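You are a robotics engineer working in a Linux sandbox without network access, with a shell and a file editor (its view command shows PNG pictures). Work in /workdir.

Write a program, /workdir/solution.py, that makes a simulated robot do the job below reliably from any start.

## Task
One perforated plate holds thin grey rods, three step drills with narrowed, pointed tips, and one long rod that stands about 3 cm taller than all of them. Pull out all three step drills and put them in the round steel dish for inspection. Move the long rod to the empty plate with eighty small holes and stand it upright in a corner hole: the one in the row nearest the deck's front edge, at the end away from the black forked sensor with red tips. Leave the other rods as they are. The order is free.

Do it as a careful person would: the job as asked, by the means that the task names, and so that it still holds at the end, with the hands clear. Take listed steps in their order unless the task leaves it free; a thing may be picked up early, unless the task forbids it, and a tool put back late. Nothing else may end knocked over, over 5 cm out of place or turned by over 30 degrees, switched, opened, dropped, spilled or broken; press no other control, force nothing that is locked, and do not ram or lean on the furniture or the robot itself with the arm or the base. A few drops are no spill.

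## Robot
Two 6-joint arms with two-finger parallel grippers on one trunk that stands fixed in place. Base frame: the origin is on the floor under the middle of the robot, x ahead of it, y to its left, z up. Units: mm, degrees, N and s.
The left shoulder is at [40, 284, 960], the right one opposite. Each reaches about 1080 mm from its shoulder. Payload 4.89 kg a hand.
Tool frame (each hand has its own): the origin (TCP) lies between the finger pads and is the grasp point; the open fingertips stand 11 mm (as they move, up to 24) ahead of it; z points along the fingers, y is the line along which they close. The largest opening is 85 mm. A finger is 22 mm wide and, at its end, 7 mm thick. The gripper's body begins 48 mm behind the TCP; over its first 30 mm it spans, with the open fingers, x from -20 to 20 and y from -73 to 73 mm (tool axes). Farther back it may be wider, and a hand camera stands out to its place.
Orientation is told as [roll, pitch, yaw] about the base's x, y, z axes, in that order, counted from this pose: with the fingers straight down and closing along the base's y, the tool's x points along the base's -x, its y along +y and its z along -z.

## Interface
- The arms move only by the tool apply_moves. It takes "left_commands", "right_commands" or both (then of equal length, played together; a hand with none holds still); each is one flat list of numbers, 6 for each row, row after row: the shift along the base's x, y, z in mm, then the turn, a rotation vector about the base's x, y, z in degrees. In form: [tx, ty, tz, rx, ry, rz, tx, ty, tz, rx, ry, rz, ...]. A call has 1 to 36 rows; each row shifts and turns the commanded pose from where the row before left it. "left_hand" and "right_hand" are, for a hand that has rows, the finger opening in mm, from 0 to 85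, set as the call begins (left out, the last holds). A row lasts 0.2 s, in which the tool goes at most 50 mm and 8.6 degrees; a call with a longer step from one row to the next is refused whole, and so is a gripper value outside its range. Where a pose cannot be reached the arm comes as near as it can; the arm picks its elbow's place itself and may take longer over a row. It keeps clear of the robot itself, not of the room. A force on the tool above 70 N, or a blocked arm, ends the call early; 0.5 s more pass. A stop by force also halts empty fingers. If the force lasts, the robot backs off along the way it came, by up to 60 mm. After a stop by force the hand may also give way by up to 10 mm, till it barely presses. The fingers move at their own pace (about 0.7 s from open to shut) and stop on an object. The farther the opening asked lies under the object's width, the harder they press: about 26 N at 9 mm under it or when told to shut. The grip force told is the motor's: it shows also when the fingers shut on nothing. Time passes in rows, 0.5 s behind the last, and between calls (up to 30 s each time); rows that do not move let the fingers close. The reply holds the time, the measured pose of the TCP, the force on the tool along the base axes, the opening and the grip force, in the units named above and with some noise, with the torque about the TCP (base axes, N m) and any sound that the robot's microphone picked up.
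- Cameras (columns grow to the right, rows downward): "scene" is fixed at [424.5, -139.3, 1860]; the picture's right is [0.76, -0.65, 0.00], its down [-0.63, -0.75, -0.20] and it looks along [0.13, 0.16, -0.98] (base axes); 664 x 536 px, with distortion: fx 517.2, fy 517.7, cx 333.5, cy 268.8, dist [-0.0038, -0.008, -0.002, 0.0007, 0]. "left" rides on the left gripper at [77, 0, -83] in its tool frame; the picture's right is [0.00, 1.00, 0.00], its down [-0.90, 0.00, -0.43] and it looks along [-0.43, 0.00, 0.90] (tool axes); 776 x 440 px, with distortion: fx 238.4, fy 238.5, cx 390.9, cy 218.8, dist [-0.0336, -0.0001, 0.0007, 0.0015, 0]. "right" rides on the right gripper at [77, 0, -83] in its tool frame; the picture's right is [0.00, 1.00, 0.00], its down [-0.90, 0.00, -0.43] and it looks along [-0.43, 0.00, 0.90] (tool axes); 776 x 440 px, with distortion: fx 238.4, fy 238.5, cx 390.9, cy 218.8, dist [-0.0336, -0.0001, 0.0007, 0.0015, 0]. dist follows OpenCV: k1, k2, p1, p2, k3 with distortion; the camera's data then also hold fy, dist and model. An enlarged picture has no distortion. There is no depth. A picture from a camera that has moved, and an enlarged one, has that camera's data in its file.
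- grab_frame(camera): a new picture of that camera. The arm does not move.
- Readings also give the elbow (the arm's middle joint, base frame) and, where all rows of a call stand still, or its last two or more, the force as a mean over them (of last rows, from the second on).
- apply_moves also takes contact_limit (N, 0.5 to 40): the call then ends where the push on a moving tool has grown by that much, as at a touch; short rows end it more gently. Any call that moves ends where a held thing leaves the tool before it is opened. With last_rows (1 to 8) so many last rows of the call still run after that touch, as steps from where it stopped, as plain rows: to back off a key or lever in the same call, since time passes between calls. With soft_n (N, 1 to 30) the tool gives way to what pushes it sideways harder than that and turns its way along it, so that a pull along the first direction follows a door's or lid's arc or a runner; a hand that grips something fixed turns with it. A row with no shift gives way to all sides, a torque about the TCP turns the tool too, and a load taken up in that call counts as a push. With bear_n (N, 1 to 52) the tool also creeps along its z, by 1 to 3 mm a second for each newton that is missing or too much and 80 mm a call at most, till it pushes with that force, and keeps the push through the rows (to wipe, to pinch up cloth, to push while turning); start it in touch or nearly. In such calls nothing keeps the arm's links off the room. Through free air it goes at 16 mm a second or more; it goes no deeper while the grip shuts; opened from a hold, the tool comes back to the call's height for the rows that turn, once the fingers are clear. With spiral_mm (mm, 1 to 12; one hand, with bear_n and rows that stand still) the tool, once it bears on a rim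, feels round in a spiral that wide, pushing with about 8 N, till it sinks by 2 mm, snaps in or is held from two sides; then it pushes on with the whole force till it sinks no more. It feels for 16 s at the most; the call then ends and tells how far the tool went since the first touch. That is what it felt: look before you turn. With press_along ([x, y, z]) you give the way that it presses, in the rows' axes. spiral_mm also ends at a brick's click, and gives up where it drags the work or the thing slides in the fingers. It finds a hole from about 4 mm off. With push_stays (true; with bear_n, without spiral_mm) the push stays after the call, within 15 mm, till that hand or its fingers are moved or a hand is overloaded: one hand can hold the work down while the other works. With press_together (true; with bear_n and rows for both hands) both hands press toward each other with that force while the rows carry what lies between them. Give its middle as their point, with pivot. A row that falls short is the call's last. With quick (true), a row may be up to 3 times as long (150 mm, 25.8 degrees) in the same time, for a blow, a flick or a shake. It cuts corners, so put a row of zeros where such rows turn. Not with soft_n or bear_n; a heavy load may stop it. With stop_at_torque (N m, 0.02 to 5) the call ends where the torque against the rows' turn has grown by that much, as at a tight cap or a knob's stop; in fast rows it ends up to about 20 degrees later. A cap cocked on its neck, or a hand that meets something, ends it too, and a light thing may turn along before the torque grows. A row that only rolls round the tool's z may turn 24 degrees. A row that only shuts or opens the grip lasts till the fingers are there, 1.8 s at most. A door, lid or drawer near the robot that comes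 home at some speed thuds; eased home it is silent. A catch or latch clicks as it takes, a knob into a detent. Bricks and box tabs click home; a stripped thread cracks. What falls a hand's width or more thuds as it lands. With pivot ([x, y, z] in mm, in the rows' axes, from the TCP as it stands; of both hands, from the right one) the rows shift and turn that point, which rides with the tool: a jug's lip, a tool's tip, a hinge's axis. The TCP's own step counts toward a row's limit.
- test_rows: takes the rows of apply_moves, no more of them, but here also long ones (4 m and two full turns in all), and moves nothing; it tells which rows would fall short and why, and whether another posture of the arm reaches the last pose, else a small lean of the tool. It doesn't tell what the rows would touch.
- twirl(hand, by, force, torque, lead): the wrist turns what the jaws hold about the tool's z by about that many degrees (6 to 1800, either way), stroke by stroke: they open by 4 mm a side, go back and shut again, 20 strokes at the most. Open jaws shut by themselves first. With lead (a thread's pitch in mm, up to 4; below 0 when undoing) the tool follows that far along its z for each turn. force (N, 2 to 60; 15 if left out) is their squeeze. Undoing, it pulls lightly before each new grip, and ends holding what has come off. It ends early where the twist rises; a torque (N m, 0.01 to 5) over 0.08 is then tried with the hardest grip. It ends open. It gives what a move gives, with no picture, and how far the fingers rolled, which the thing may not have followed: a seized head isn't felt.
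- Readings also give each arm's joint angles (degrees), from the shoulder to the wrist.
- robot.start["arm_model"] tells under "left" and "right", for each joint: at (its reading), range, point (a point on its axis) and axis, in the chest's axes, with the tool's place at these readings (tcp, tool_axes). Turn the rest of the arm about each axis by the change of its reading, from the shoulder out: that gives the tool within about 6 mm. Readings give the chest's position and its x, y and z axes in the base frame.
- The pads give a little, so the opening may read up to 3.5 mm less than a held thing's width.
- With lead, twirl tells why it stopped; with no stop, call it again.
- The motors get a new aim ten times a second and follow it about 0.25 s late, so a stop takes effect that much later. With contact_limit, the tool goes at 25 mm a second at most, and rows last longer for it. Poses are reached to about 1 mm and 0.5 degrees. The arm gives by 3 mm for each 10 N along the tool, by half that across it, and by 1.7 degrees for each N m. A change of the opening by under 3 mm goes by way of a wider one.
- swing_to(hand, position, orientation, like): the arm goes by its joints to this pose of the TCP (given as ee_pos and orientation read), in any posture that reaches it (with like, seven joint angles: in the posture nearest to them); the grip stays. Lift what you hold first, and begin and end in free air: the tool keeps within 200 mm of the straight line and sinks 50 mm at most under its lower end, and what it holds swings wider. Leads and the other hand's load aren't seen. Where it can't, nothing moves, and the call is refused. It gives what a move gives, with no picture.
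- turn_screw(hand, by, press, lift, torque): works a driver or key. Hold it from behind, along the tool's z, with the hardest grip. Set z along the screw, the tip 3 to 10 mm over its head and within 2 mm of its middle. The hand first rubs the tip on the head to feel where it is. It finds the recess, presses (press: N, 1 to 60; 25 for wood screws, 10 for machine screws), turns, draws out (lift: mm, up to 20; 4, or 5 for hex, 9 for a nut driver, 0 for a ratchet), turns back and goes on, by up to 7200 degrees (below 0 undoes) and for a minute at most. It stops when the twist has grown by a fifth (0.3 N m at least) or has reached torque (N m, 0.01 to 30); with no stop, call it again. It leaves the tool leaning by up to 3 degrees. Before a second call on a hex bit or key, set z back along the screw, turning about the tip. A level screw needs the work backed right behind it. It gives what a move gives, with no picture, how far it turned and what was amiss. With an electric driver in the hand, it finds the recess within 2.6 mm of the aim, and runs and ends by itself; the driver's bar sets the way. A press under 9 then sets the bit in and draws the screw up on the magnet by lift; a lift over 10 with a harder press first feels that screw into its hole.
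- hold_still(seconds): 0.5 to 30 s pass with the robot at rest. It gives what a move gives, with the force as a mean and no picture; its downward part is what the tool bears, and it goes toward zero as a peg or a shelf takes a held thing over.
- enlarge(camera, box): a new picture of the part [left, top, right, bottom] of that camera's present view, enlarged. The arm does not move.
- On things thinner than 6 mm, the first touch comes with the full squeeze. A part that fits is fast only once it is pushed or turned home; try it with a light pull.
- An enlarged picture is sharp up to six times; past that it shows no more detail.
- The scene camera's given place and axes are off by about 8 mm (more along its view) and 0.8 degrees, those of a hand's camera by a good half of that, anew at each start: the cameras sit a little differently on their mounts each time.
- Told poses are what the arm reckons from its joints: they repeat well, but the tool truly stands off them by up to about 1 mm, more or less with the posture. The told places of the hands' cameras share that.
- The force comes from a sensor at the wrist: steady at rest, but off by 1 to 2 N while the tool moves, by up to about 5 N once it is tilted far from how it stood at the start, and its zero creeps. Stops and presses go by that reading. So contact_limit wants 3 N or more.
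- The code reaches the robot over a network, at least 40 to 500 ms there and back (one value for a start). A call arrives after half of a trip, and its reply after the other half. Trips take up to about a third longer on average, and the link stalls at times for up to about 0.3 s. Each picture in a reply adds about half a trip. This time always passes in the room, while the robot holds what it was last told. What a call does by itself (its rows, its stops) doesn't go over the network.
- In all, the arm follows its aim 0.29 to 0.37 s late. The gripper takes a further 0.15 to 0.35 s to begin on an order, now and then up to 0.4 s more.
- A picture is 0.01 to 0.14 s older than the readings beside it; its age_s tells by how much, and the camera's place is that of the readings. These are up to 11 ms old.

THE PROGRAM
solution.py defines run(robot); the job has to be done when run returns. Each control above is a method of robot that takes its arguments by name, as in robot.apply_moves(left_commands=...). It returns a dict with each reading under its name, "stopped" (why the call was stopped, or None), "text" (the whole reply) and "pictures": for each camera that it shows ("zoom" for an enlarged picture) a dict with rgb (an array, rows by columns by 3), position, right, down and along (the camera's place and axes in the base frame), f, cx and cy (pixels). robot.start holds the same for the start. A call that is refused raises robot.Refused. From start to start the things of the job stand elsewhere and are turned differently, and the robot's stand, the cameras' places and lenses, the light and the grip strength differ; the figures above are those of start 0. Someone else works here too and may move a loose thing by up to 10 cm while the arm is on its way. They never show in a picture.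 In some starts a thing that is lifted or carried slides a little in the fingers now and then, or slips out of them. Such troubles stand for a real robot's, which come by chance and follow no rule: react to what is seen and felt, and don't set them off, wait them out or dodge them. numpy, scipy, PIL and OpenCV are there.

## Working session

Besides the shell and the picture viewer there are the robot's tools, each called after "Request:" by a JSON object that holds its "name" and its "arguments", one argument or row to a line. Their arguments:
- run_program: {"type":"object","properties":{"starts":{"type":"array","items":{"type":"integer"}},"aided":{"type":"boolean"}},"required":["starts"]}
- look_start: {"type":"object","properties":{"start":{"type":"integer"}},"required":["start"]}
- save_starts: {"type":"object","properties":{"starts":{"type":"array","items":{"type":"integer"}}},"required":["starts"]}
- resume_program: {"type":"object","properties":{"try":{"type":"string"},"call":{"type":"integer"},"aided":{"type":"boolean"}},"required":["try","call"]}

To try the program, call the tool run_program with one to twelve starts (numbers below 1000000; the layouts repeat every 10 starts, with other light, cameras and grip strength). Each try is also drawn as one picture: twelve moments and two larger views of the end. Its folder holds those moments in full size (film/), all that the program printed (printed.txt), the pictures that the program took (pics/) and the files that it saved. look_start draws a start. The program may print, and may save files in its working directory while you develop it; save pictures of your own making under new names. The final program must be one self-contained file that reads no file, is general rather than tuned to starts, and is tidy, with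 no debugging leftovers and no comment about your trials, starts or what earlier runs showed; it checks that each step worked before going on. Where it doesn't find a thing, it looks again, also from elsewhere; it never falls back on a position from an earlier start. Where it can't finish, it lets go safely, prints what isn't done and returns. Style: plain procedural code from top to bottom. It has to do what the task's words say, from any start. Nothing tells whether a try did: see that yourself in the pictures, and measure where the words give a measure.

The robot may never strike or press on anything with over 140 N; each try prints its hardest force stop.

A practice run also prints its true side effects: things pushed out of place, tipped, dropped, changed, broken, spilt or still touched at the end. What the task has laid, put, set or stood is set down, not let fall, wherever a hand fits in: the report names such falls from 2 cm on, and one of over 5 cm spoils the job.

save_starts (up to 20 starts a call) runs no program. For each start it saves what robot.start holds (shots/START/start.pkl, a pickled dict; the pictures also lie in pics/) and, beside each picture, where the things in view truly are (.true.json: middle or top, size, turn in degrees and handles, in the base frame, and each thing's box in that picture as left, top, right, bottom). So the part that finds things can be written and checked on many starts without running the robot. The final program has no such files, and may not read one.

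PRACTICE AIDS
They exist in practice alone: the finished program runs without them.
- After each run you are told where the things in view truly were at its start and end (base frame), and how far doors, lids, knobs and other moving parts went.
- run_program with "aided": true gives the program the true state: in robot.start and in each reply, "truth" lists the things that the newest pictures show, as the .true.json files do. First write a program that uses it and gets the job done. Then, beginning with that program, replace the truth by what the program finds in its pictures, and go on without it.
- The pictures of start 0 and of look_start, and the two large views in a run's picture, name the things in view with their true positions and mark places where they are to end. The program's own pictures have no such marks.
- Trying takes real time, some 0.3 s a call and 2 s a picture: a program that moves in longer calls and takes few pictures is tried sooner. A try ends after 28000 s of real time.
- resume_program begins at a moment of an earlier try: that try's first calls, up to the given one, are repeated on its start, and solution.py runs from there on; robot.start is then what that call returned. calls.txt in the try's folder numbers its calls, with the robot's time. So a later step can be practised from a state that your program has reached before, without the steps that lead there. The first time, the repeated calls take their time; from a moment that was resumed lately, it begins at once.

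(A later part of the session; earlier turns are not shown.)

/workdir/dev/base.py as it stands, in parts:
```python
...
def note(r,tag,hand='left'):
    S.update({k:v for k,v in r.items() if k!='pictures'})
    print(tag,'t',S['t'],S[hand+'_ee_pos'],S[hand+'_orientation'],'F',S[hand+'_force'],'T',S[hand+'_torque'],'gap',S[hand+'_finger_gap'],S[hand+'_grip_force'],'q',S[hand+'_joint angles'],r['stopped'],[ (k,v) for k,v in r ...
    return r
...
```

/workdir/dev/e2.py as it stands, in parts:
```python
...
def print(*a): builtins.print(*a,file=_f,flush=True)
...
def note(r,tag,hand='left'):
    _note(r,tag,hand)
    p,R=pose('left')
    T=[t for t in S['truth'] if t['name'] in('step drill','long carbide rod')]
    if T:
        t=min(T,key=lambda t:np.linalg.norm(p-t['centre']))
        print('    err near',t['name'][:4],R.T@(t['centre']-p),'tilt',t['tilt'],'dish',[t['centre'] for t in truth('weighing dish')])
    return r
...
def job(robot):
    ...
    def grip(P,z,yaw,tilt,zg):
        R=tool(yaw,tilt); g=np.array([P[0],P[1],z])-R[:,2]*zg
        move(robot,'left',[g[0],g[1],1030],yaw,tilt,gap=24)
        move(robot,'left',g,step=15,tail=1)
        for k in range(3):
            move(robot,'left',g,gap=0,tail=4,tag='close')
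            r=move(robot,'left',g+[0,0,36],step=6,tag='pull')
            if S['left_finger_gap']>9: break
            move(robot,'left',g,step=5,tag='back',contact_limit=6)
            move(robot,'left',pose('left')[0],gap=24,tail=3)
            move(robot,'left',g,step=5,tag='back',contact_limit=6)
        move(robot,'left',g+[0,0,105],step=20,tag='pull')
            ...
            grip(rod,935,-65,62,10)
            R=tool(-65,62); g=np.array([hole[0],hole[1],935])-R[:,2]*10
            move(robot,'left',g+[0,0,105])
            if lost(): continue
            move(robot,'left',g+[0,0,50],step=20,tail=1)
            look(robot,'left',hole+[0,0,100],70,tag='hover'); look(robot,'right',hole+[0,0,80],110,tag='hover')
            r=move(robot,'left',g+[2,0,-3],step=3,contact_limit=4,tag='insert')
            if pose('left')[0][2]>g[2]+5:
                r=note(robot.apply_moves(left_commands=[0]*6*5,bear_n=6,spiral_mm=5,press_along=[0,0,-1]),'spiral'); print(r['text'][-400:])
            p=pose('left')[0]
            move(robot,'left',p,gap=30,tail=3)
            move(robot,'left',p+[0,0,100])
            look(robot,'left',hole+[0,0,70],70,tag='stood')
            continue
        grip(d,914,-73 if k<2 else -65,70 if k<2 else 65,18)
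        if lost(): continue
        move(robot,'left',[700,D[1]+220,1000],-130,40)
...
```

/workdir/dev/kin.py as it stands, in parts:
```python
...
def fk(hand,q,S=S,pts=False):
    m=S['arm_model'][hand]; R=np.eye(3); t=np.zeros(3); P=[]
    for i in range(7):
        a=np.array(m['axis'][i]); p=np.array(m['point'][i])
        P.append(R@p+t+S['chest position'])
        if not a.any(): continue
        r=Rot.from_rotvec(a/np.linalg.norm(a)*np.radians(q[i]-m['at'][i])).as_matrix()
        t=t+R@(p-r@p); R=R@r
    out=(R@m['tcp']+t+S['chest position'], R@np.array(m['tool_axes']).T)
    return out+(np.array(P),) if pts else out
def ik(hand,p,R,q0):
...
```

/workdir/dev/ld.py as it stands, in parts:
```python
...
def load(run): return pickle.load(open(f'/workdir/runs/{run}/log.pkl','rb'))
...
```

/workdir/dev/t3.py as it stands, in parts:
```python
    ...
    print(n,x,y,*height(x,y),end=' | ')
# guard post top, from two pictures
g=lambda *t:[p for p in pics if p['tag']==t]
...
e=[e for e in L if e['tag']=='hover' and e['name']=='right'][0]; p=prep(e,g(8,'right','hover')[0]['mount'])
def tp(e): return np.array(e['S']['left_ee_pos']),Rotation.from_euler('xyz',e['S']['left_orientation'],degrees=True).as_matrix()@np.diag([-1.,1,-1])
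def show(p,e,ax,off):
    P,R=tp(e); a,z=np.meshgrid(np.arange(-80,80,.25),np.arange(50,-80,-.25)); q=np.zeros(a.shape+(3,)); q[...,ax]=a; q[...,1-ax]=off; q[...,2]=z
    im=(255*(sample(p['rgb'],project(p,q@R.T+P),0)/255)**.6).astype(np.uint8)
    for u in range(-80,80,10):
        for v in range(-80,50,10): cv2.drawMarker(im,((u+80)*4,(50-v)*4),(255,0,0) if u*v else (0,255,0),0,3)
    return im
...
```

View /tmp/m.png

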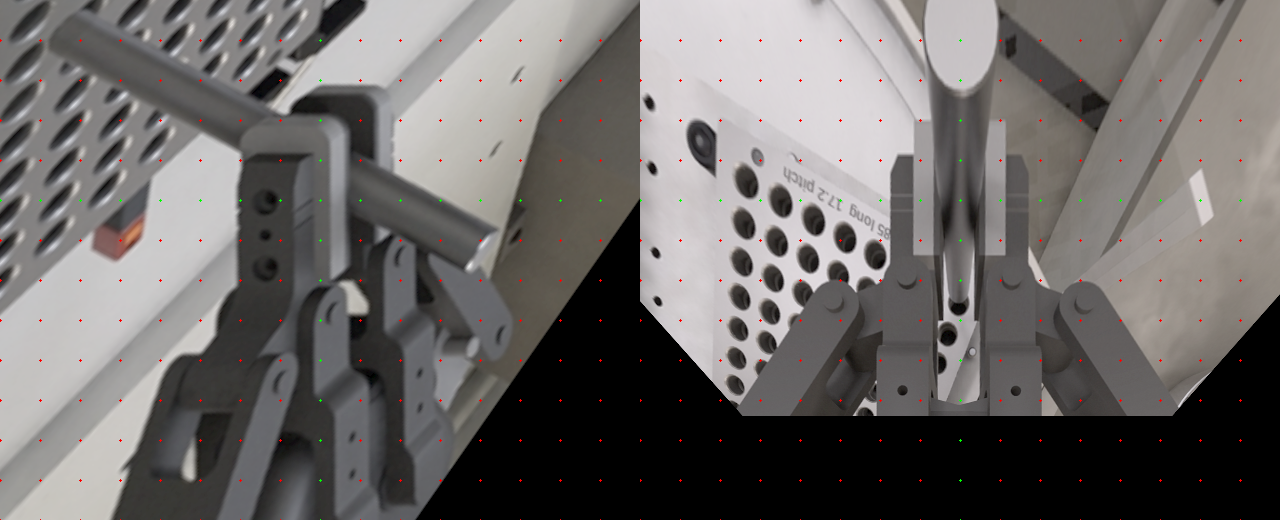

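```bash
cd /workdir/dev; cat > core.py <<'E'
"""Put the three step drills in the dish and stand the long rod in the empty plate's corner hole.

The left hand does the work with a slanting side grip. The right hand waits aside, and its camera
sees how each piece sits in the fingers. Both cameras are calibrated on the empty plate's holes.
A stance is [x, y, z, yaw, tilt] of a hand; a plate is [x, y, z, yaw] of the middle of its top.
Lengths are in mm and angles in degrees.
"""
from itertools import product
from types import SimpleNamespace

import cv2
import numpy as np
from scipy.optimize import least_squares
from scipy.spatial.transform import Rotation

UP = np.array([0.0, 0.0, 1.0])
DRILL, ROD, THIN = "step drill", "long rod", "thin rod"
LENGTH = {DRILL: 82.0, ROD: 118.0, THIN: 85.0}
RADIUS = 5.5
DRILL_COUNT = 3

PITCH = np.array([17.4, 17.2])
GRID = np.array([(row - 3.5, column - 4.5) for row in range(8) for column in range(10)])
HOLE_RADIUS, HOLE_DEPTH = 6.0, 25.0
RAIL_LEVEL, DECK_LEVEL = -28.0, -90.0  # from the plates' tops; the table is level with the deck
DISH_RIM, DISH_FLOOR, DISH_HEIGHT = 50.5, 37.0, 41.0

# The machine round the empty plate, x along the rail: x, y, half length, half width, top.
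FURNITURE = [
    (0, 0, 2000, 2000, DECK_LEVEL),  # deck and table
    (350, 0, 447, 108, RAIL_LEVEL),  # rail
    (350, 118, 465, 10, -40),  # beam beside the rail
    (-20, 130, 56, 15, -22), (-70, 165, 6, 28, -22), (30, 165, 6, 28, -22),  # forked sensor
    (-128, 30, 14, 100, -65),  # handle
    (-152, 300, 10, 430, -80),  # front edge of the deck
    (450, 0, 76, 96, 0), (680, 0, 80, 96, 75),  # further plates
    (-85, 87, 8, 8, -4), (88, -84, 8, 8, -4), (141, 85, 8, 8, -4), (366, 85, 8, 8, -4),  # stops
    (-115, -140, 30, 18, 62), (-25, -178, 60, 26, 62), (280, -222, 245, 24, 62),  # clear guard
]
# The way of a carried piece, over bare deck and round the sensor: x, y.
LANE = [(255, 185), (120, 190), (20, 255), (-150, 255)]

# Views of a plate as yaw, tilt and distance; views of the deck and the table as x, y, yaw and tilt.
NEAR_VIEWS = [(-195, -5, 260), (-115, 15, 260), (-60, 42, 280)]
FAR_VIEWS = [(-80, 45, 280), (-35, 45, 280), (-45, 27, 285)]
WIDE_VIEWS = [(260, 230, -70, 35), (-20, 230, -90, 25), (-290, 380, -180, 15),
              (-290, 110, -180, 15), (-290, -160, -180, 10)]

OPEN, AJAR, SHUT = 85.0, 24.0, 0.0


class Trouble(Exception):
    """A step did not go as meant."""


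# ---------------------------------------------------------------- geometry

def unit(vector):
    return vector / (np.linalg.norm(vector, axis=-1, keepdims=True) + 1e-9)


def turn(yaw):
    return Rotation.from_rotvec(UP * yaw, degrees=True).as_matrix()


def tool_axes(yaw, tilt):
    """Fingers lean by tilt toward yaw, on which side the camera is; they close level."""
    ahead = np.array([np.cos(np.radians(yaw)), np.sin(np.radians(yaw)), 0.0])
    sin, cos = np.sin(np.radians(tilt)), np.cos(np.radians(tilt))
    return np.array([ahead * cos + UP * sin, [ahead[1], -ahead[0], 0.0], ahead * sin - UP * cos]).T


def stance_with(tool_point, place, yaw, tilt):
    """The stance that brings a point of the tool frame to a place."""
    return np.r_[place - tool_axes(yaw, tilt) @ tool_point, yaw, tilt]


def shifted(stance, shift):
    return stance + np.r_[shift, 0.0, 0.0]


def holes(plate, grid=GRID):
    return np.c_[grid * PITCH, np.zeros(len(grid))] @ turn(plate[3]).T + plate[:3]


def on_deck(job, x, y, z):
    return job.empty[:3] + job.deck_axes @ [x, y, z]


def upright_piece(kind, hole):
    middle = hole + UP * (LENGTH[kind] / 2 - HOLE_DEPTH)
    return SimpleNamespace(kind=kind, middle=middle, axis=-UP, hole=hole)


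def foot_of(piece):
    return piece.middle + piece.axis * LENGTH[piece.kind] / 2


def spine_of(piece, count=15):
    half = LENGTH[piece.kind] / 2
    return piece.middle + np.linspace(-half, half, count)[:, None] * piece.axis


def slant_of(held):
    """The hand's tilt at which the held piece is upright."""
    return np.degrees(np.arctan2(-held.axis[0], held.axis[2]))


def gripper_parts(gap):
    """Points of the hand's convex parts in the tool frame."""
    inner, back, wide = gap / 2, 13 * (gap / OPEN) ** 2, 66 + 9 * gap / OPEN
    # Each part lies between two cross sections: z, least x, most x, least y, most y.
    sections = [
        ((24 - back, -11, 11, inner, inner + 7), (-14 - back, -11, 11, inner, inner + 7)),
        ((14 - back, -8, 8, inner + 7, inner + 13), (-20 - back, -11, 11, inner, inner + 15)),
        ((-18 - back, -15, 15, inner, inner + 30), (-56, -22, 22, 0, wide)),
        ((-56, -22, 22, 0, wide), (-90, -22, 22, 0, wide)),
        ((-78, -40, 40, 0, 36), (-150, -42, 42, 0, 36)),
        ((-150, -48, 48, 0, 40), (-295, -52, 52, 0, 45)),
        ((-85, -55, -35, 0, 22), (-125, -55, -35, 0, 22)),
        ((-70, 45, 110, 0, 22), (-125, 45, 115, 0, 22)),
    ]
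    along, across, out = np.mgrid[0:1:9j, 0:1:7j, 0:1:5j].reshape(3, -1)
    parts = []
    for front, rear in sections:
        z, x0, x1, y0, y1 = np.outer(front, 1 - along) + np.outer(rear, along)
        points = np.c_[x0 + (x1 - x0) * across, y0 + (y1 - y0) * out, z]
        parts += [points, points * [1, -1, 1]]
    return parts


def obstacles(job, but=None):
    """Upright blocks in the deck's frame: x, y, half length, half width, top, rounding."""
    def block(top, half_length, half_width, rounding):
        x, y, z = (top - job.empty[:3]) @ job.deck_axes
        return x, y, half_length, half_width, z, rounding

    blocks = [(*fixed, 0) for fixed in FURNITURE]
    blocks += [block(plate[:3], 76, 96, 0) for plate in (job.empty, job.full)]
    for piece in job.pieces + job.staying:
        if piece is not but and piece.hole is not None:
            blocks.append(block(spine_of(piece)[0], 0, 0, RADIUS))
        elif piece is not but:
            blocks += [block(point + RADIUS * UP, 0, 0, RADIUS) for point in spine_of(piece)]
    for angle in range(0, 360, 15):
        blocks.append(block(job.dish + turn(angle) @ [DISH_RIM, 0, DISH_HEIGHT], 0, 0, 3))
    return np.array(blocks, float)


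def wrist_underside(job, stance):
    """The lowest points of the left wrist's housings; None if the stance is not in easy reach."""
    joints = np.array(job.robot.start["arm_model"]["left"]["point"]) + job.now["chest position"]
    sideways, hand, wrist, stretch = 134.0, 242.0, 100.0, 806.0
    axes = tool_axes(*stance[3:])
    centre = stance[:3] - hand * axes[:, 2] - joints[0]
    out = np.hypot(*centre[:2])
    if out < 1.5 * sideways:
        return None
    bearing = np.arctan2(centre[1], centre[0]) + np.arcsin(sideways / out)
    normal = np.array([-np.sin(bearing), np.cos(bearing), 0.0])
    link = unit(np.cross(axes[:, 2], normal))
    forearm_end = centre - wrist * link + sideways * normal
    roll = unwrapped(np.degrees(np.arctan2(-link @ axes[:, 1], -link @ axes[:, 0])),
                     stance[3] + 180 - np.degrees(bearing))
    if np.linalg.norm(forearm_end) > stretch or abs(normal @ axes[:, 2]) > 0.93 or abs(roll) > 172:
        return None
    return joints[0] + forearm_end - np.outer([-50, 0, 60, 120, 180], normal) - 65 * UP


def clearance(job, stance, tool_points, blocks):
    """The room between the left hand and the blocks; room above a block counts threefold."""
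    wrist = wrist_underside(job, stance)
    if wrist is None:
        return -np.inf
    points = np.r_[tool_points @ tool_axes(*stance[3:]).T + stance[:3], wrist]
    points = (points - job.empty[:3]) @ job.deck_axes
    room = 30.0
    for x, y, half_length, half_width, top, rounding in blocks:
        low = points[points[:, 2] < top + 10]
        if len(low):
            off = np.abs(low[:, :2] - [x, y]) - [half_length, half_width]
            beside = np.hypot(*np.maximum(off, 0).T) + np.minimum(off.max(1), 0) - rounding
            room = min(room, np.maximum(beside, 3 * (low[:, 2] - top)).min())
    return room


def unwrapped(angle, near):
    return near + (angle - near + 180) % 360 - 180


# ---------------------------------------------------------------- moving

def pose_of(readings, hand="left"):
    lean = Rotation.from_euler("xyz", readings[hand + "_orientation"], degrees=True)
    return np.array(readings[hand + "_ee_pos"]), lean.as_matrix() * [-1, 1, -1]


def stance_of(job, hand="left"):
    place, axes = pose_of(job.now, hand)
    joints = job.now[hand + "_joint angles"]
    wound = (joints[6] - joints[0] - 180) * (1 if hand == "left" else -1)
    yaw = unwrapped(np.degrees(np.arctan2(axes[0, 1], -axes[1, 1])), wound)
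    return np.r_[place, yaw, np.degrees(np.arctan2(axes[2, 0], -axes[2, 2]))]


def steps_along(stances, step):
    steps = []
    for start, end in zip(stances, stances[1:]):
        change = np.subtract(end, start)
        count = int(max(np.linalg.norm(change[:3]) / step, np.linalg.norm(change[3:]) / 7.5)) + 1
        steps += [start + change * (i + 1) / count for i in range(count)]
    return steps


def play(job, hand, rows, **options):
    """Run rows; tells why they stopped, and raises if a held piece has gone."""
    reply = job.robot.apply_moves(**{hand + "_commands": np.ravel(rows).tolist()}, **options)
    job.now.update(reply)
    if job.held and job.now["left_finger_gap"] < 3:
        kind, job.held = job.held.kind, None
        raise Trouble(f"the {kind} slipped out of the fingers")
    return reply["stopped"]


def move(job, stances, hand="left", step=45.0, gap=None, touch=None):
    """Go through the stances. With touch (N), stop at a contact and tell whether there was one."""
    options = {} if gap is None else {hand + "_hand": gap}
    if touch:
        options["contact_limit"] = touch
    steps = steps_along([stance_of(job, hand), *stances], step)
    steps.append(steps[-1])
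    for _ in range(len(steps) // 36 + 3):
        place, axes = pose_of(job.now, hand)
        rows = []
        for stance in steps[:36]:
            spin = Rotation.from_matrix(tool_axes(*stance[3:]) @ axes.T).as_rotvec(degrees=True)
            spin *= 8.5 / max(8.5, np.linalg.norm(spin))
            shift = (stance[:3] - place) * 49 / max(49, np.linalg.norm(stance[:3] - place))
            rows.append(np.r_[shift, spin])
            place, axes = place + shift, Rotation.from_rotvec(spin, degrees=True).as_matrix() @ axes
        stopped = play(job, hand, rows, **options)
        if stopped and "left the tool" in stopped:
            reached = np.linalg.norm(np.array(steps[:36]) - stance_of(job, hand), axis=1).argmin()
            steps = steps[reached:]
        elif stopped and touch:
            return True
        elif stopped:
            raise Trouble(stopped)
        elif len(steps) > 36:
            steps = steps[36:]
        else:
            break
    if np.linalg.norm(stance_of(job, hand) - stances[-1]) > 12:
        raise Trouble(f"the {hand} hand fell short of its aim")
    return False


def set_fingers(job, gap):
    play(job, "left", np.zeros((4, 6)), left_hand=gap)
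    return job.now["left_finger_gap"]


def rise(job, height, step=20.0):
    move(job, [shifted(stance_of(job), height * UP)], step=step)


def hand_points(job, gap):
    """Points of the hand and of what it holds, in the tool frame."""
    parts = gripper_parts(gap)
    if job.held:
        parts += [spine_of(job.held) + RADIUS * way for way in np.r_[np.eye(3), -np.eye(3)]]
    return np.concatenate(parts)


def travel(job, goal, via=(), gap=None):
    """Take the left hand to a stance by the lowest way that is clear."""
    here, blocks = stance_of(job), obstacles(job)
    points = hand_points(job, max(job.now["left_finger_gap"], gap or 0))[::2]
    roomy = on_deck(job, -40, 220, 60)
    detour = [np.r_[roomy, here[3:]], np.r_[roomy, goal[3:]]]
    for middle, level in product((via, detour), job.empty[2] + np.r_[-100, 0:200:20]):
        way = [np.maximum(s, [-np.inf, -np.inf, level, -np.inf, -np.inf]) for s in (here, *middle, goal)]
        if all(clearance(job, s, points, blocks) > 8 for s in steps_along(way, 12)):
            way = [s for s, before in zip(way + [goal], [here] + way) if np.any(s != before)]
            move(job, way or [goal], gap=gap)
            return
    raise Trouble("there is no clear way for the hand")


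# ---------------------------------------------------------------- pictures

def project(picture, points, mount=None):
    """Pixels of points; mount is the camera's shift and turn from its told place."""
    mount = picture.mount if mount is None else mount
    seen = (points - picture.position) @ picture.axes - mount[:3]
    seen = seen @ Rotation.from_rotvec(mount[3:], degrees=True).as_matrix()
    return picture.centre + picture.f * seen[..., :2] / np.maximum(seen[..., 2:], 1.0)


def sample(image, pixels, outside=np.nan):
    return cv2.remap(image, np.clip(pixels, -9, 9999).astype(np.float32), None, cv2.INTER_LINEAR,
                     borderMode=cv2.BORDER_CONSTANT, borderValue=(outside,) * 3)


def as_picture(data, mount):
    rgb = data["rgb"].astype(np.float32)
    return SimpleNamespace(rgb=rgb, grey=rgb.mean(2), position=np.array(data["position"]), mount=mount,
                           axes=np.c_[data["right"], data["down"], data["along"]], f=data["f"],
                           centre=np.array([data["cx"], data["cy"]]))


def in_tool_frame(picture, place, axes):
    return SimpleNamespace(**{**vars(picture), "position": (picture.position - place) @ axes,
                              "axes": axes.T @ picture.axes})


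def hand_camera(job, hand):
    picture = as_picture(job.robot.start["pictures"][hand], job.mounts[hand])
    return in_tool_frame(picture, *pose_of(job.robot.start, hand))


def look(job, camera, target=None, radius=None):
    """An undistorted picture: the whole view, or what lies within radius of a target."""
    size = np.array(job.robot.start["pictures"][camera]["rgb"].shape[1::-1])
    box = np.r_[0, 0, size] if camera == "scene" else np.r_[0.07 * size[0], 0, 0.93 * size[0], size[1]]
    if target is not None:
        place, axes = pose_of(job.now, camera)
        ball = target + radius * unit(np.array(list(product((-1, 0, 1), repeat=3))))
        pixels = project(hand_camera(job, camera), (ball - place) @ axes)
        corner = np.clip(pixels.min(0), 0, size - 40)
        box = np.r_[corner, np.clip(pixels.max(0), corner + 40, size)]
    reply = job.robot.enlarge(camera=camera, box=[int(edge) for edge in box])
    return as_picture(reply["pictures"]["zoom"], job.mounts[camera])


def view_stance(job, target, yaw, tilt, distance, hand="left"):
    """The stance that has a target in view a little above the picture's middle."""
    camera = hand_camera(job, hand)
    return stance_with(camera.position + distance * camera.axes @ [0, -0.14, 0.99], target, yaw, tilt)


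def level_sheet(middle, half, step):
    ticks = np.arange(-round(half / step), round(half / step) + 1) * step
    x, y = np.meshgrid(ticks, ticks)
    return np.stack([x, y, 0 * x], -1) + middle


def ring_map(picture, sheet, radius, any_edge=False):
    """For each point of a sheet, how well a round edge runs about it: 1 if darker inside."""
    step = sheet[0, 1, 0] - sheet[0, 0, 0]
    flat = cv2.GaussianBlur(sample(picture.grey, project(picture, sheet)), (0, 0), 0.8)
    slope = np.gradient(flat, axis=1) + 1j * np.gradient(flat, axis=0)
    slope = np.nan_to_num(slope) / np.nan_to_num(np.abs(slope) + 0.02 * (flat + 30), nan=1.0)
    reach = int(radius / step + 3)
    y, x = np.mgrid[-reach:reach + 1, -reach:reach + 1]
    weight = np.exp(-(np.hypot(x, y) - radius / step) ** 2)
    power = 2 if any_edge else 1
    ring = weight / weight.sum() * np.exp(1j * power * np.arctan2(y, x))
    return sum(cv2.filter2D(part(slope ** power).astype(np.float32), -1, part(ring).copy(),
                            borderType=cv2.BORDER_CONSTANT) for part in (np.real, np.imag))


# ---------------------------------------------------------------- plates, sensor and dish

def match_grid(rings, sheet, yaws, scales=(1.0,)):
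    """The best place for eighty holes on a ring map: score, plate and the holes' places."""
    step = sheet[0, 1, 0] - sheet[0, 0, 0]
    lenient = 0.3 * rings + 0.7 * cv2.dilate(rings, np.ones((2 * round(1.5 / step) + 1,) * 2, np.uint8))
    reach = int(112 / step)
    matches = []
    for yaw, scale in product(yaws, scales):
        spots = holes(np.array([0, 0, 0, yaw])) * scale
        columns, rows, _ = (np.round(spots / step).astype(int) + reach).T
        comb = np.zeros((2 * reach + 1,) * 2, np.float32)
        comb[rows, columns] = 1 / len(GRID)
        scores = cv2.filter2D(lenient, -1, comb, borderType=cv2.BORDER_CONSTANT)
        _, score, _, (column, row) = cv2.minMaxLoc(scores)
        matches.append((score, np.r_[sheet[row, column], yaw], spots + sheet[row, column]))
    return max(matches, key=lambda match: match[0])


def ring_peaks(rings, sheet, spots, within):
    """The place and the score of the best ring near each spot."""
    step = sheet[0, 1, 0] - sheet[0, 0, 0]
    reach = round(within / step)
    cells = np.round((spots[:, :2] - sheet[0, 0, :2]) / step).astype(int)
    places, scores = [], []
    for column, row in np.clip(cells, reach, len(sheet) - reach - 1):
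        window = np.s_[row - reach:row + reach + 1, column - reach:column + reach + 1]
        scores.append(rings[window].max())
        weight = np.maximum(rings[window] - scores[-1] + 0.15, 0) ** 2
        places.append((sheet[window] * weight[..., None]).sum((0, 1)) / weight.sum())
    return np.array(places), np.array(scores)


def sight_holes(picture, plate):
    """The picture, which holes of a roughly known plate it shows well, and their pixels."""
    sheet = level_sheet(plate[:3], 150, 1.0)
    rings = ring_map(picture, sheet, HOLE_RADIUS)
    spots = match_grid(rings, sheet, plate[3] + np.arange(-3, 4, 1.5), np.arange(0.92, 1.09, 0.02))[2]
    places, scores = ring_peaks(rings, sheet, spots, 5)
    if np.median(scores) < 0.45:
        raise Trouble("a plate's holes do not show")
    good = scores > 0.8 * np.median(scores)
    pixels = project(picture, places[good])
    fit = least_squares(lambda mount: (project(picture, holes(plate)[good], mount) - pixels).ravel(),
                        picture.mount, loss="soft_l1")
    aligned = SimpleNamespace(**{**vars(picture), "mount": fit.x})
    sheet = level_sheet(plate[:3], 115, 0.5)
    places, scores = ring_peaks(ring_map(aligned, sheet, HOLE_RADIUS), sheet, holes(plate), 2)
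    good = scores > 0.9 * np.median(scores)
    return picture, good, project(aligned, places[good])


def adjust(sightings, plate, free_mount=False, free_plate=True):
    """Fit the plate, the camera's mount (changed in place) or both to the holes sighted."""
    mount = sightings[0][0].mount
    values = np.r_[mount, plate]
    free = np.repeat([free_mount, free_plate], [6, 4])

    def misses(guess):
        values[free] = guess
        return np.concatenate([values[:6] * [0.1, 0.1, 0.1, 1, 1, 1]] + [
            (project(picture, holes(values[6:])[good], values[:6]) - pixels).ravel()
            for picture, good, pixels in sightings])

    fit = least_squares(misses, values[free], loss="soft_l1", x_scale="jac")
    if np.std(misses(fit.x)) > 2:
        raise Trouble("the views of a plate do not agree")
    mount[:] = values[:6]
    return values[6:]


def hole_marks(picture, plate):
    """For each hole: how whole its rim shows, how light the space above it is, how light the place
    of a thin rod's flat top is, and how well the long rod's flat top shows."""
    spots = holes(plate)
    grey = cv2.GaussianBlur(picture.grey, (0, 0), 0.7)
    grey /= np.nanmedian(sample(grey, project(picture, holes(plate, GRID + 0.5)[None])))

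    def shades(offsets):
        return sample(grey, project(picture, spots[:, None] + offsets), 0.0)

    sheet = level_sheet(plate[:3], 115, 0.5)
    rim = ring_peaks(ring_map(picture, sheet, HOLE_RADIUS), sheet, spots, 1.5)[1]
    across = unit(np.cross(spots - picture.position, UP))[:, None]
    column = [shades(np.outer(np.arange(4, 50), UP) + side * across) for side in np.linspace(-2.5, 2.5, 5)]
    circle = np.array([turn(angle)[0] for angle in np.arange(0, 360, 11.25)])
    thin_top = shades(np.r_[1.5 * circle, 3 * circle] + UP * (LENGTH[THIN] - HOLE_DEPTH))
    long_top = 0
    for x, y in product(np.arange(-4, 4.1, 0.5), repeat=2):
        core, edge, around = (shades(r * circle + [x, y, LENGTH[ROD] - HOLE_DEPTH]) for r in (2, 4.7, 6.3))
        shade = np.c_[core, edge].mean(1, keepdims=True)
        even = (np.maximum(abs(core - shade), abs(edge - shade)) < 0.08 * shade) & (shade > 0.5)
        long_top = np.maximum(long_top, (even & (abs(around - edge) > 0.08 * shade)).mean(1))
    return [rim / np.median(rim), np.percentile(np.median(column, 0), 85, axis=1),
            np.percentile(thin_top, 25, axis=1), long_top]


def standing_pieces(pictures, plate):
    """What stands in a plate, from several views of it."""
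    rim, column, thin_top, long_top = np.stack([hole_marks(picture, plate) for picture in pictures], 1)
    taken = rim.max(0) < 0.92
    tallness = taken * long_top.mean(0)
    pieces = []
    for index in np.flatnonzero(taken):
        if tallness[index] > 0.42 and index == tallness.argmax():
            kind = ROD
        elif column[:, index].max() < 0.58 and np.median(thin_top[:, index]) < 0.55:
            kind = DRILL
        else:
            kind = THIN
        pieces.append(upright_piece(kind, holes(plate)[index]))
    return pieces


def sensor_side(job, pictures):
    """Toward which end of the empty plate the sensor's red tips lie: 1, -1 or 0 if not seen."""
    sheet = level_sheet(job.empty[:3] + RAIL_LEVEL * UP, 230, 1.5)
    along = (sheet - job.empty[:3]) @ turn(job.empty[3])[:, 1]
    votes = 0
    for picture in pictures:
        red, green, blue = np.moveaxis(sample(picture.rgb, project(picture, sheet), 0.0), -1, 0)
        votes += np.sign(along[(red > 1.6 * np.maximum(green, blue) + 10) & (abs(along) > 100)]).sum()
    return np.sign(votes) if abs(votes) > 20 else 0


def spot_dish(pictures, near, within):
    """The middle of the dish's foot, by its rim and its light floor; None if it does not show."""
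    sheet = level_sheet(near, within + 60, 1.0 if within < 200 else 1.5)
    scores = np.max([ring_map(picture, sheet + DISH_HEIGHT * UP, DISH_RIM, any_edge=True)
                     - ring_map(picture, sheet + 2 * UP, DISH_FLOOR) for picture in pictures], 0)
    _, score, _, (column, row) = cv2.minMaxLoc(scores)
    return sheet[row, column].copy() if score > 0.45 else None


def dish_cover(picture, dish):
    """The share of the dish's floor that drills hide from above."""
    sheet = level_sheet(dish + 2 * UP, 33, 0.5)
    floor = sample(picture.grey, project(picture, sheet), 0.0)[np.linalg.norm(sheet - dish, axis=2) < 33]
    return np.mean(floor < 0.55 * np.percentile(floor, 90))
E
cat > t4.py <<'E'
from core import *; from ld import *
import core
np.set_printoptions(precision=2,suppress=True,linewidth=200,legacy='1.25')
cal=pickle.load(open('cal004.pkl','rb')); F=[]
for s in range(10):
    L=load(f'004_start{s}'); mount,D,C=cal[s]; out=[]
    for e in L:
        if e['tag'] in('dish','dishend'):
            t=np.array([t['centre'] for t in e['S']['truth'] if t['name']=='weighing dish'][0]); t[2]=D[2]-90
            p=as_picture(e['pic'],mount); d=spot_dish([p],t,120)
            sh=level_sheet(t,180,1.); a=ring_map(p,sh+41*UP,50.5,True); b=-ring_map(p,sh+2*UP,37); far=np.linalg.norm(sh-t,axis=2)>20
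            out.append((np.r_[(d-t)[:2],a.max(),b.max(),(a+b).max(),(a+b)[far].max()] if d is not None else None))
            if e['tag']=='dishend':
                out.append(round(dish_cover(p,d),2))
                if s<2: print([(r,round(ring_map(p,sh+41*UP,r,True).max(),2)) for r in (48,49,50,51,52,53)],[(r,round((-ring_map(p,sh+2*UP,r)).max(),2)) for r in (35,36,37,38,39,40)])
    P=[as_picture(e['pic'],mount) for e in L if e['tag']=='C']
    F.append([hole_marks(p,C) for p in P])
    print(s,sensor_side(SimpleNamespace(empty=D),[as_picture(e['pic'],mount) for e in L if e['tag']=='D']),*out[-3:])
F=np.array(F).transpose(0,1,3,2); kind=np.zeros(80,int); kind[:10]=1; kind[19]=1; kind[72]=2; kind[[70,73,74]]=3
for k,n in enumerate(['empty','thin','long','drill']):
    f=F[:,:,kind==k]; g=np.stack([f[...,0].max(1),f[...,1].max(1),np.median(f[...,2],1),f[...,3].mean(1)],-1); print(n,g.min((0,1)),g.max((0,1)))
import kin
job=SimpleNamespace(robot=SimpleNamespace(start=kin.S),now=kin.S)
for st in ([954,-44,920,-73,70],[953,-61,920,-78,70],[953,-61,920,-78,60],[953,-61,920,-35,70],[953,-61,920,-45,70],[412,-154,850,-180,-20],[500,100,1000,-350,0],[500,100,1000,-370,0]):
    st=np.array(st,float); q,e=kin.ik('left',st[:3],tool_axes(*st[3:]),[10,50,0,40,150,90,st[3]+190]); print(st,q.round(),round(e),wrist_underside(job,st) is not None)
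E
python3 t4.py
```

```text
[(48, 0.41), (49, 0.45), (50, 0.55), (51, 0.56), (52, 0.46), (53, 0.36)] [(35, 0.37), (36, 0.46), (37, 0.55), (38, 0.59), (39, 0.62), (40, 0.71)]
0 1.0 [154.    21.     8.61   0.56   8.64   8.64] [-3.    0.    0.58  0.55  0.91  0.51] 0.48
[(48, 1.21), (49, 1.12), (50, 1.0), (51, 0.9), (52, 0.94), (53, 0.89)] [(35, 0.4), (36, 0.48), (37, 0.56), (38, 0.61), (39, 0.64), (40, 0.73)]
1 1.0 [-3.    1.    0.37  0.6   0.78  0.39] [91.   41.    0.94  0.56  1.04  1.04] 0.43
2 1.0 [-3.    2.    0.42  0.62  0.86  0.39] [-3.    1.    0.62  0.57  1.07  0.38] 0.48
3 1.0 [0.   0.   0.39 0.6  0.77 0.36] [-1.    0.    0.57  0.59  0.99  0.27] 0.52
4 1.0 [-1.   -1.    0.36  0.53  0.69  0.32] [-3.    0.    0.56  0.54  0.94  0.3 ] 0.51
5 1.0
6 1.0 [-3.    1.    0.45  0.48  0.77  0.36] [-3.    1.    0.62  0.38  0.86  0.24] 0.45
7 1.0 [-3.    1.    0.44  0.58  0.86  0.41] [77.   58.    2.33  0.57  2.37  2.37] 0.35
8 1.0 [-2.    1.    0.36  0.55  0.69  0.35] [-2.    1.    0.56  0.52  0.92  0.26] 0.5
9 1.0 [-2.   -1.    0.38  0.63  0.73  0.27] [-3.   -1.    0.57  0.56  0.97  0.22] 0.47
empty [0.97 0.76 0.06 0.  ] [1.03 1.24 1.18 0.34]
thin [0.36 0.82 0.85 0.02] [0.89 1.08 0.99 0.34]
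long [0.74 0.25 0.25 0.75] [0.82 0.28 0.28 0.86]
drill [0.73 0.22 0.39 0.  ] [0.83 0.37 0.95 0.31]
[954. -44. 920. -73.  70.] [  8.  78.   0.  31. 157.  31. 143.] 0 True
[953. -61. 920. -78.  70.] [  8.  81.   0.  22. 147.  28. 137.] 0 True
[953. -61. 920. -78.  60.] [  9.  76.   0.  24. 133.  36. 128.] 0 True
[953. -61. 920. -35.  70.] [ 17.  70.   0.  49. 189.  73. 174.] 0 False
[953. -61. 920. -45.  70.] [ 14.  71.   0.  47. 185.  61. 168.] 0 True
[ 412. -154.  850. -180.  -20.] [ 53.  33.   0.  99. 144. 106.  51.] 0 True
[ 500.  100. 1000. -350.    0.] [  22.    8.    0.  102.  111.   90. -148.] 0 True
[ 500.  100. 1000. -370.    0.] [  22.    8.    0.  102.  111.   90. -168.] 0 True
```

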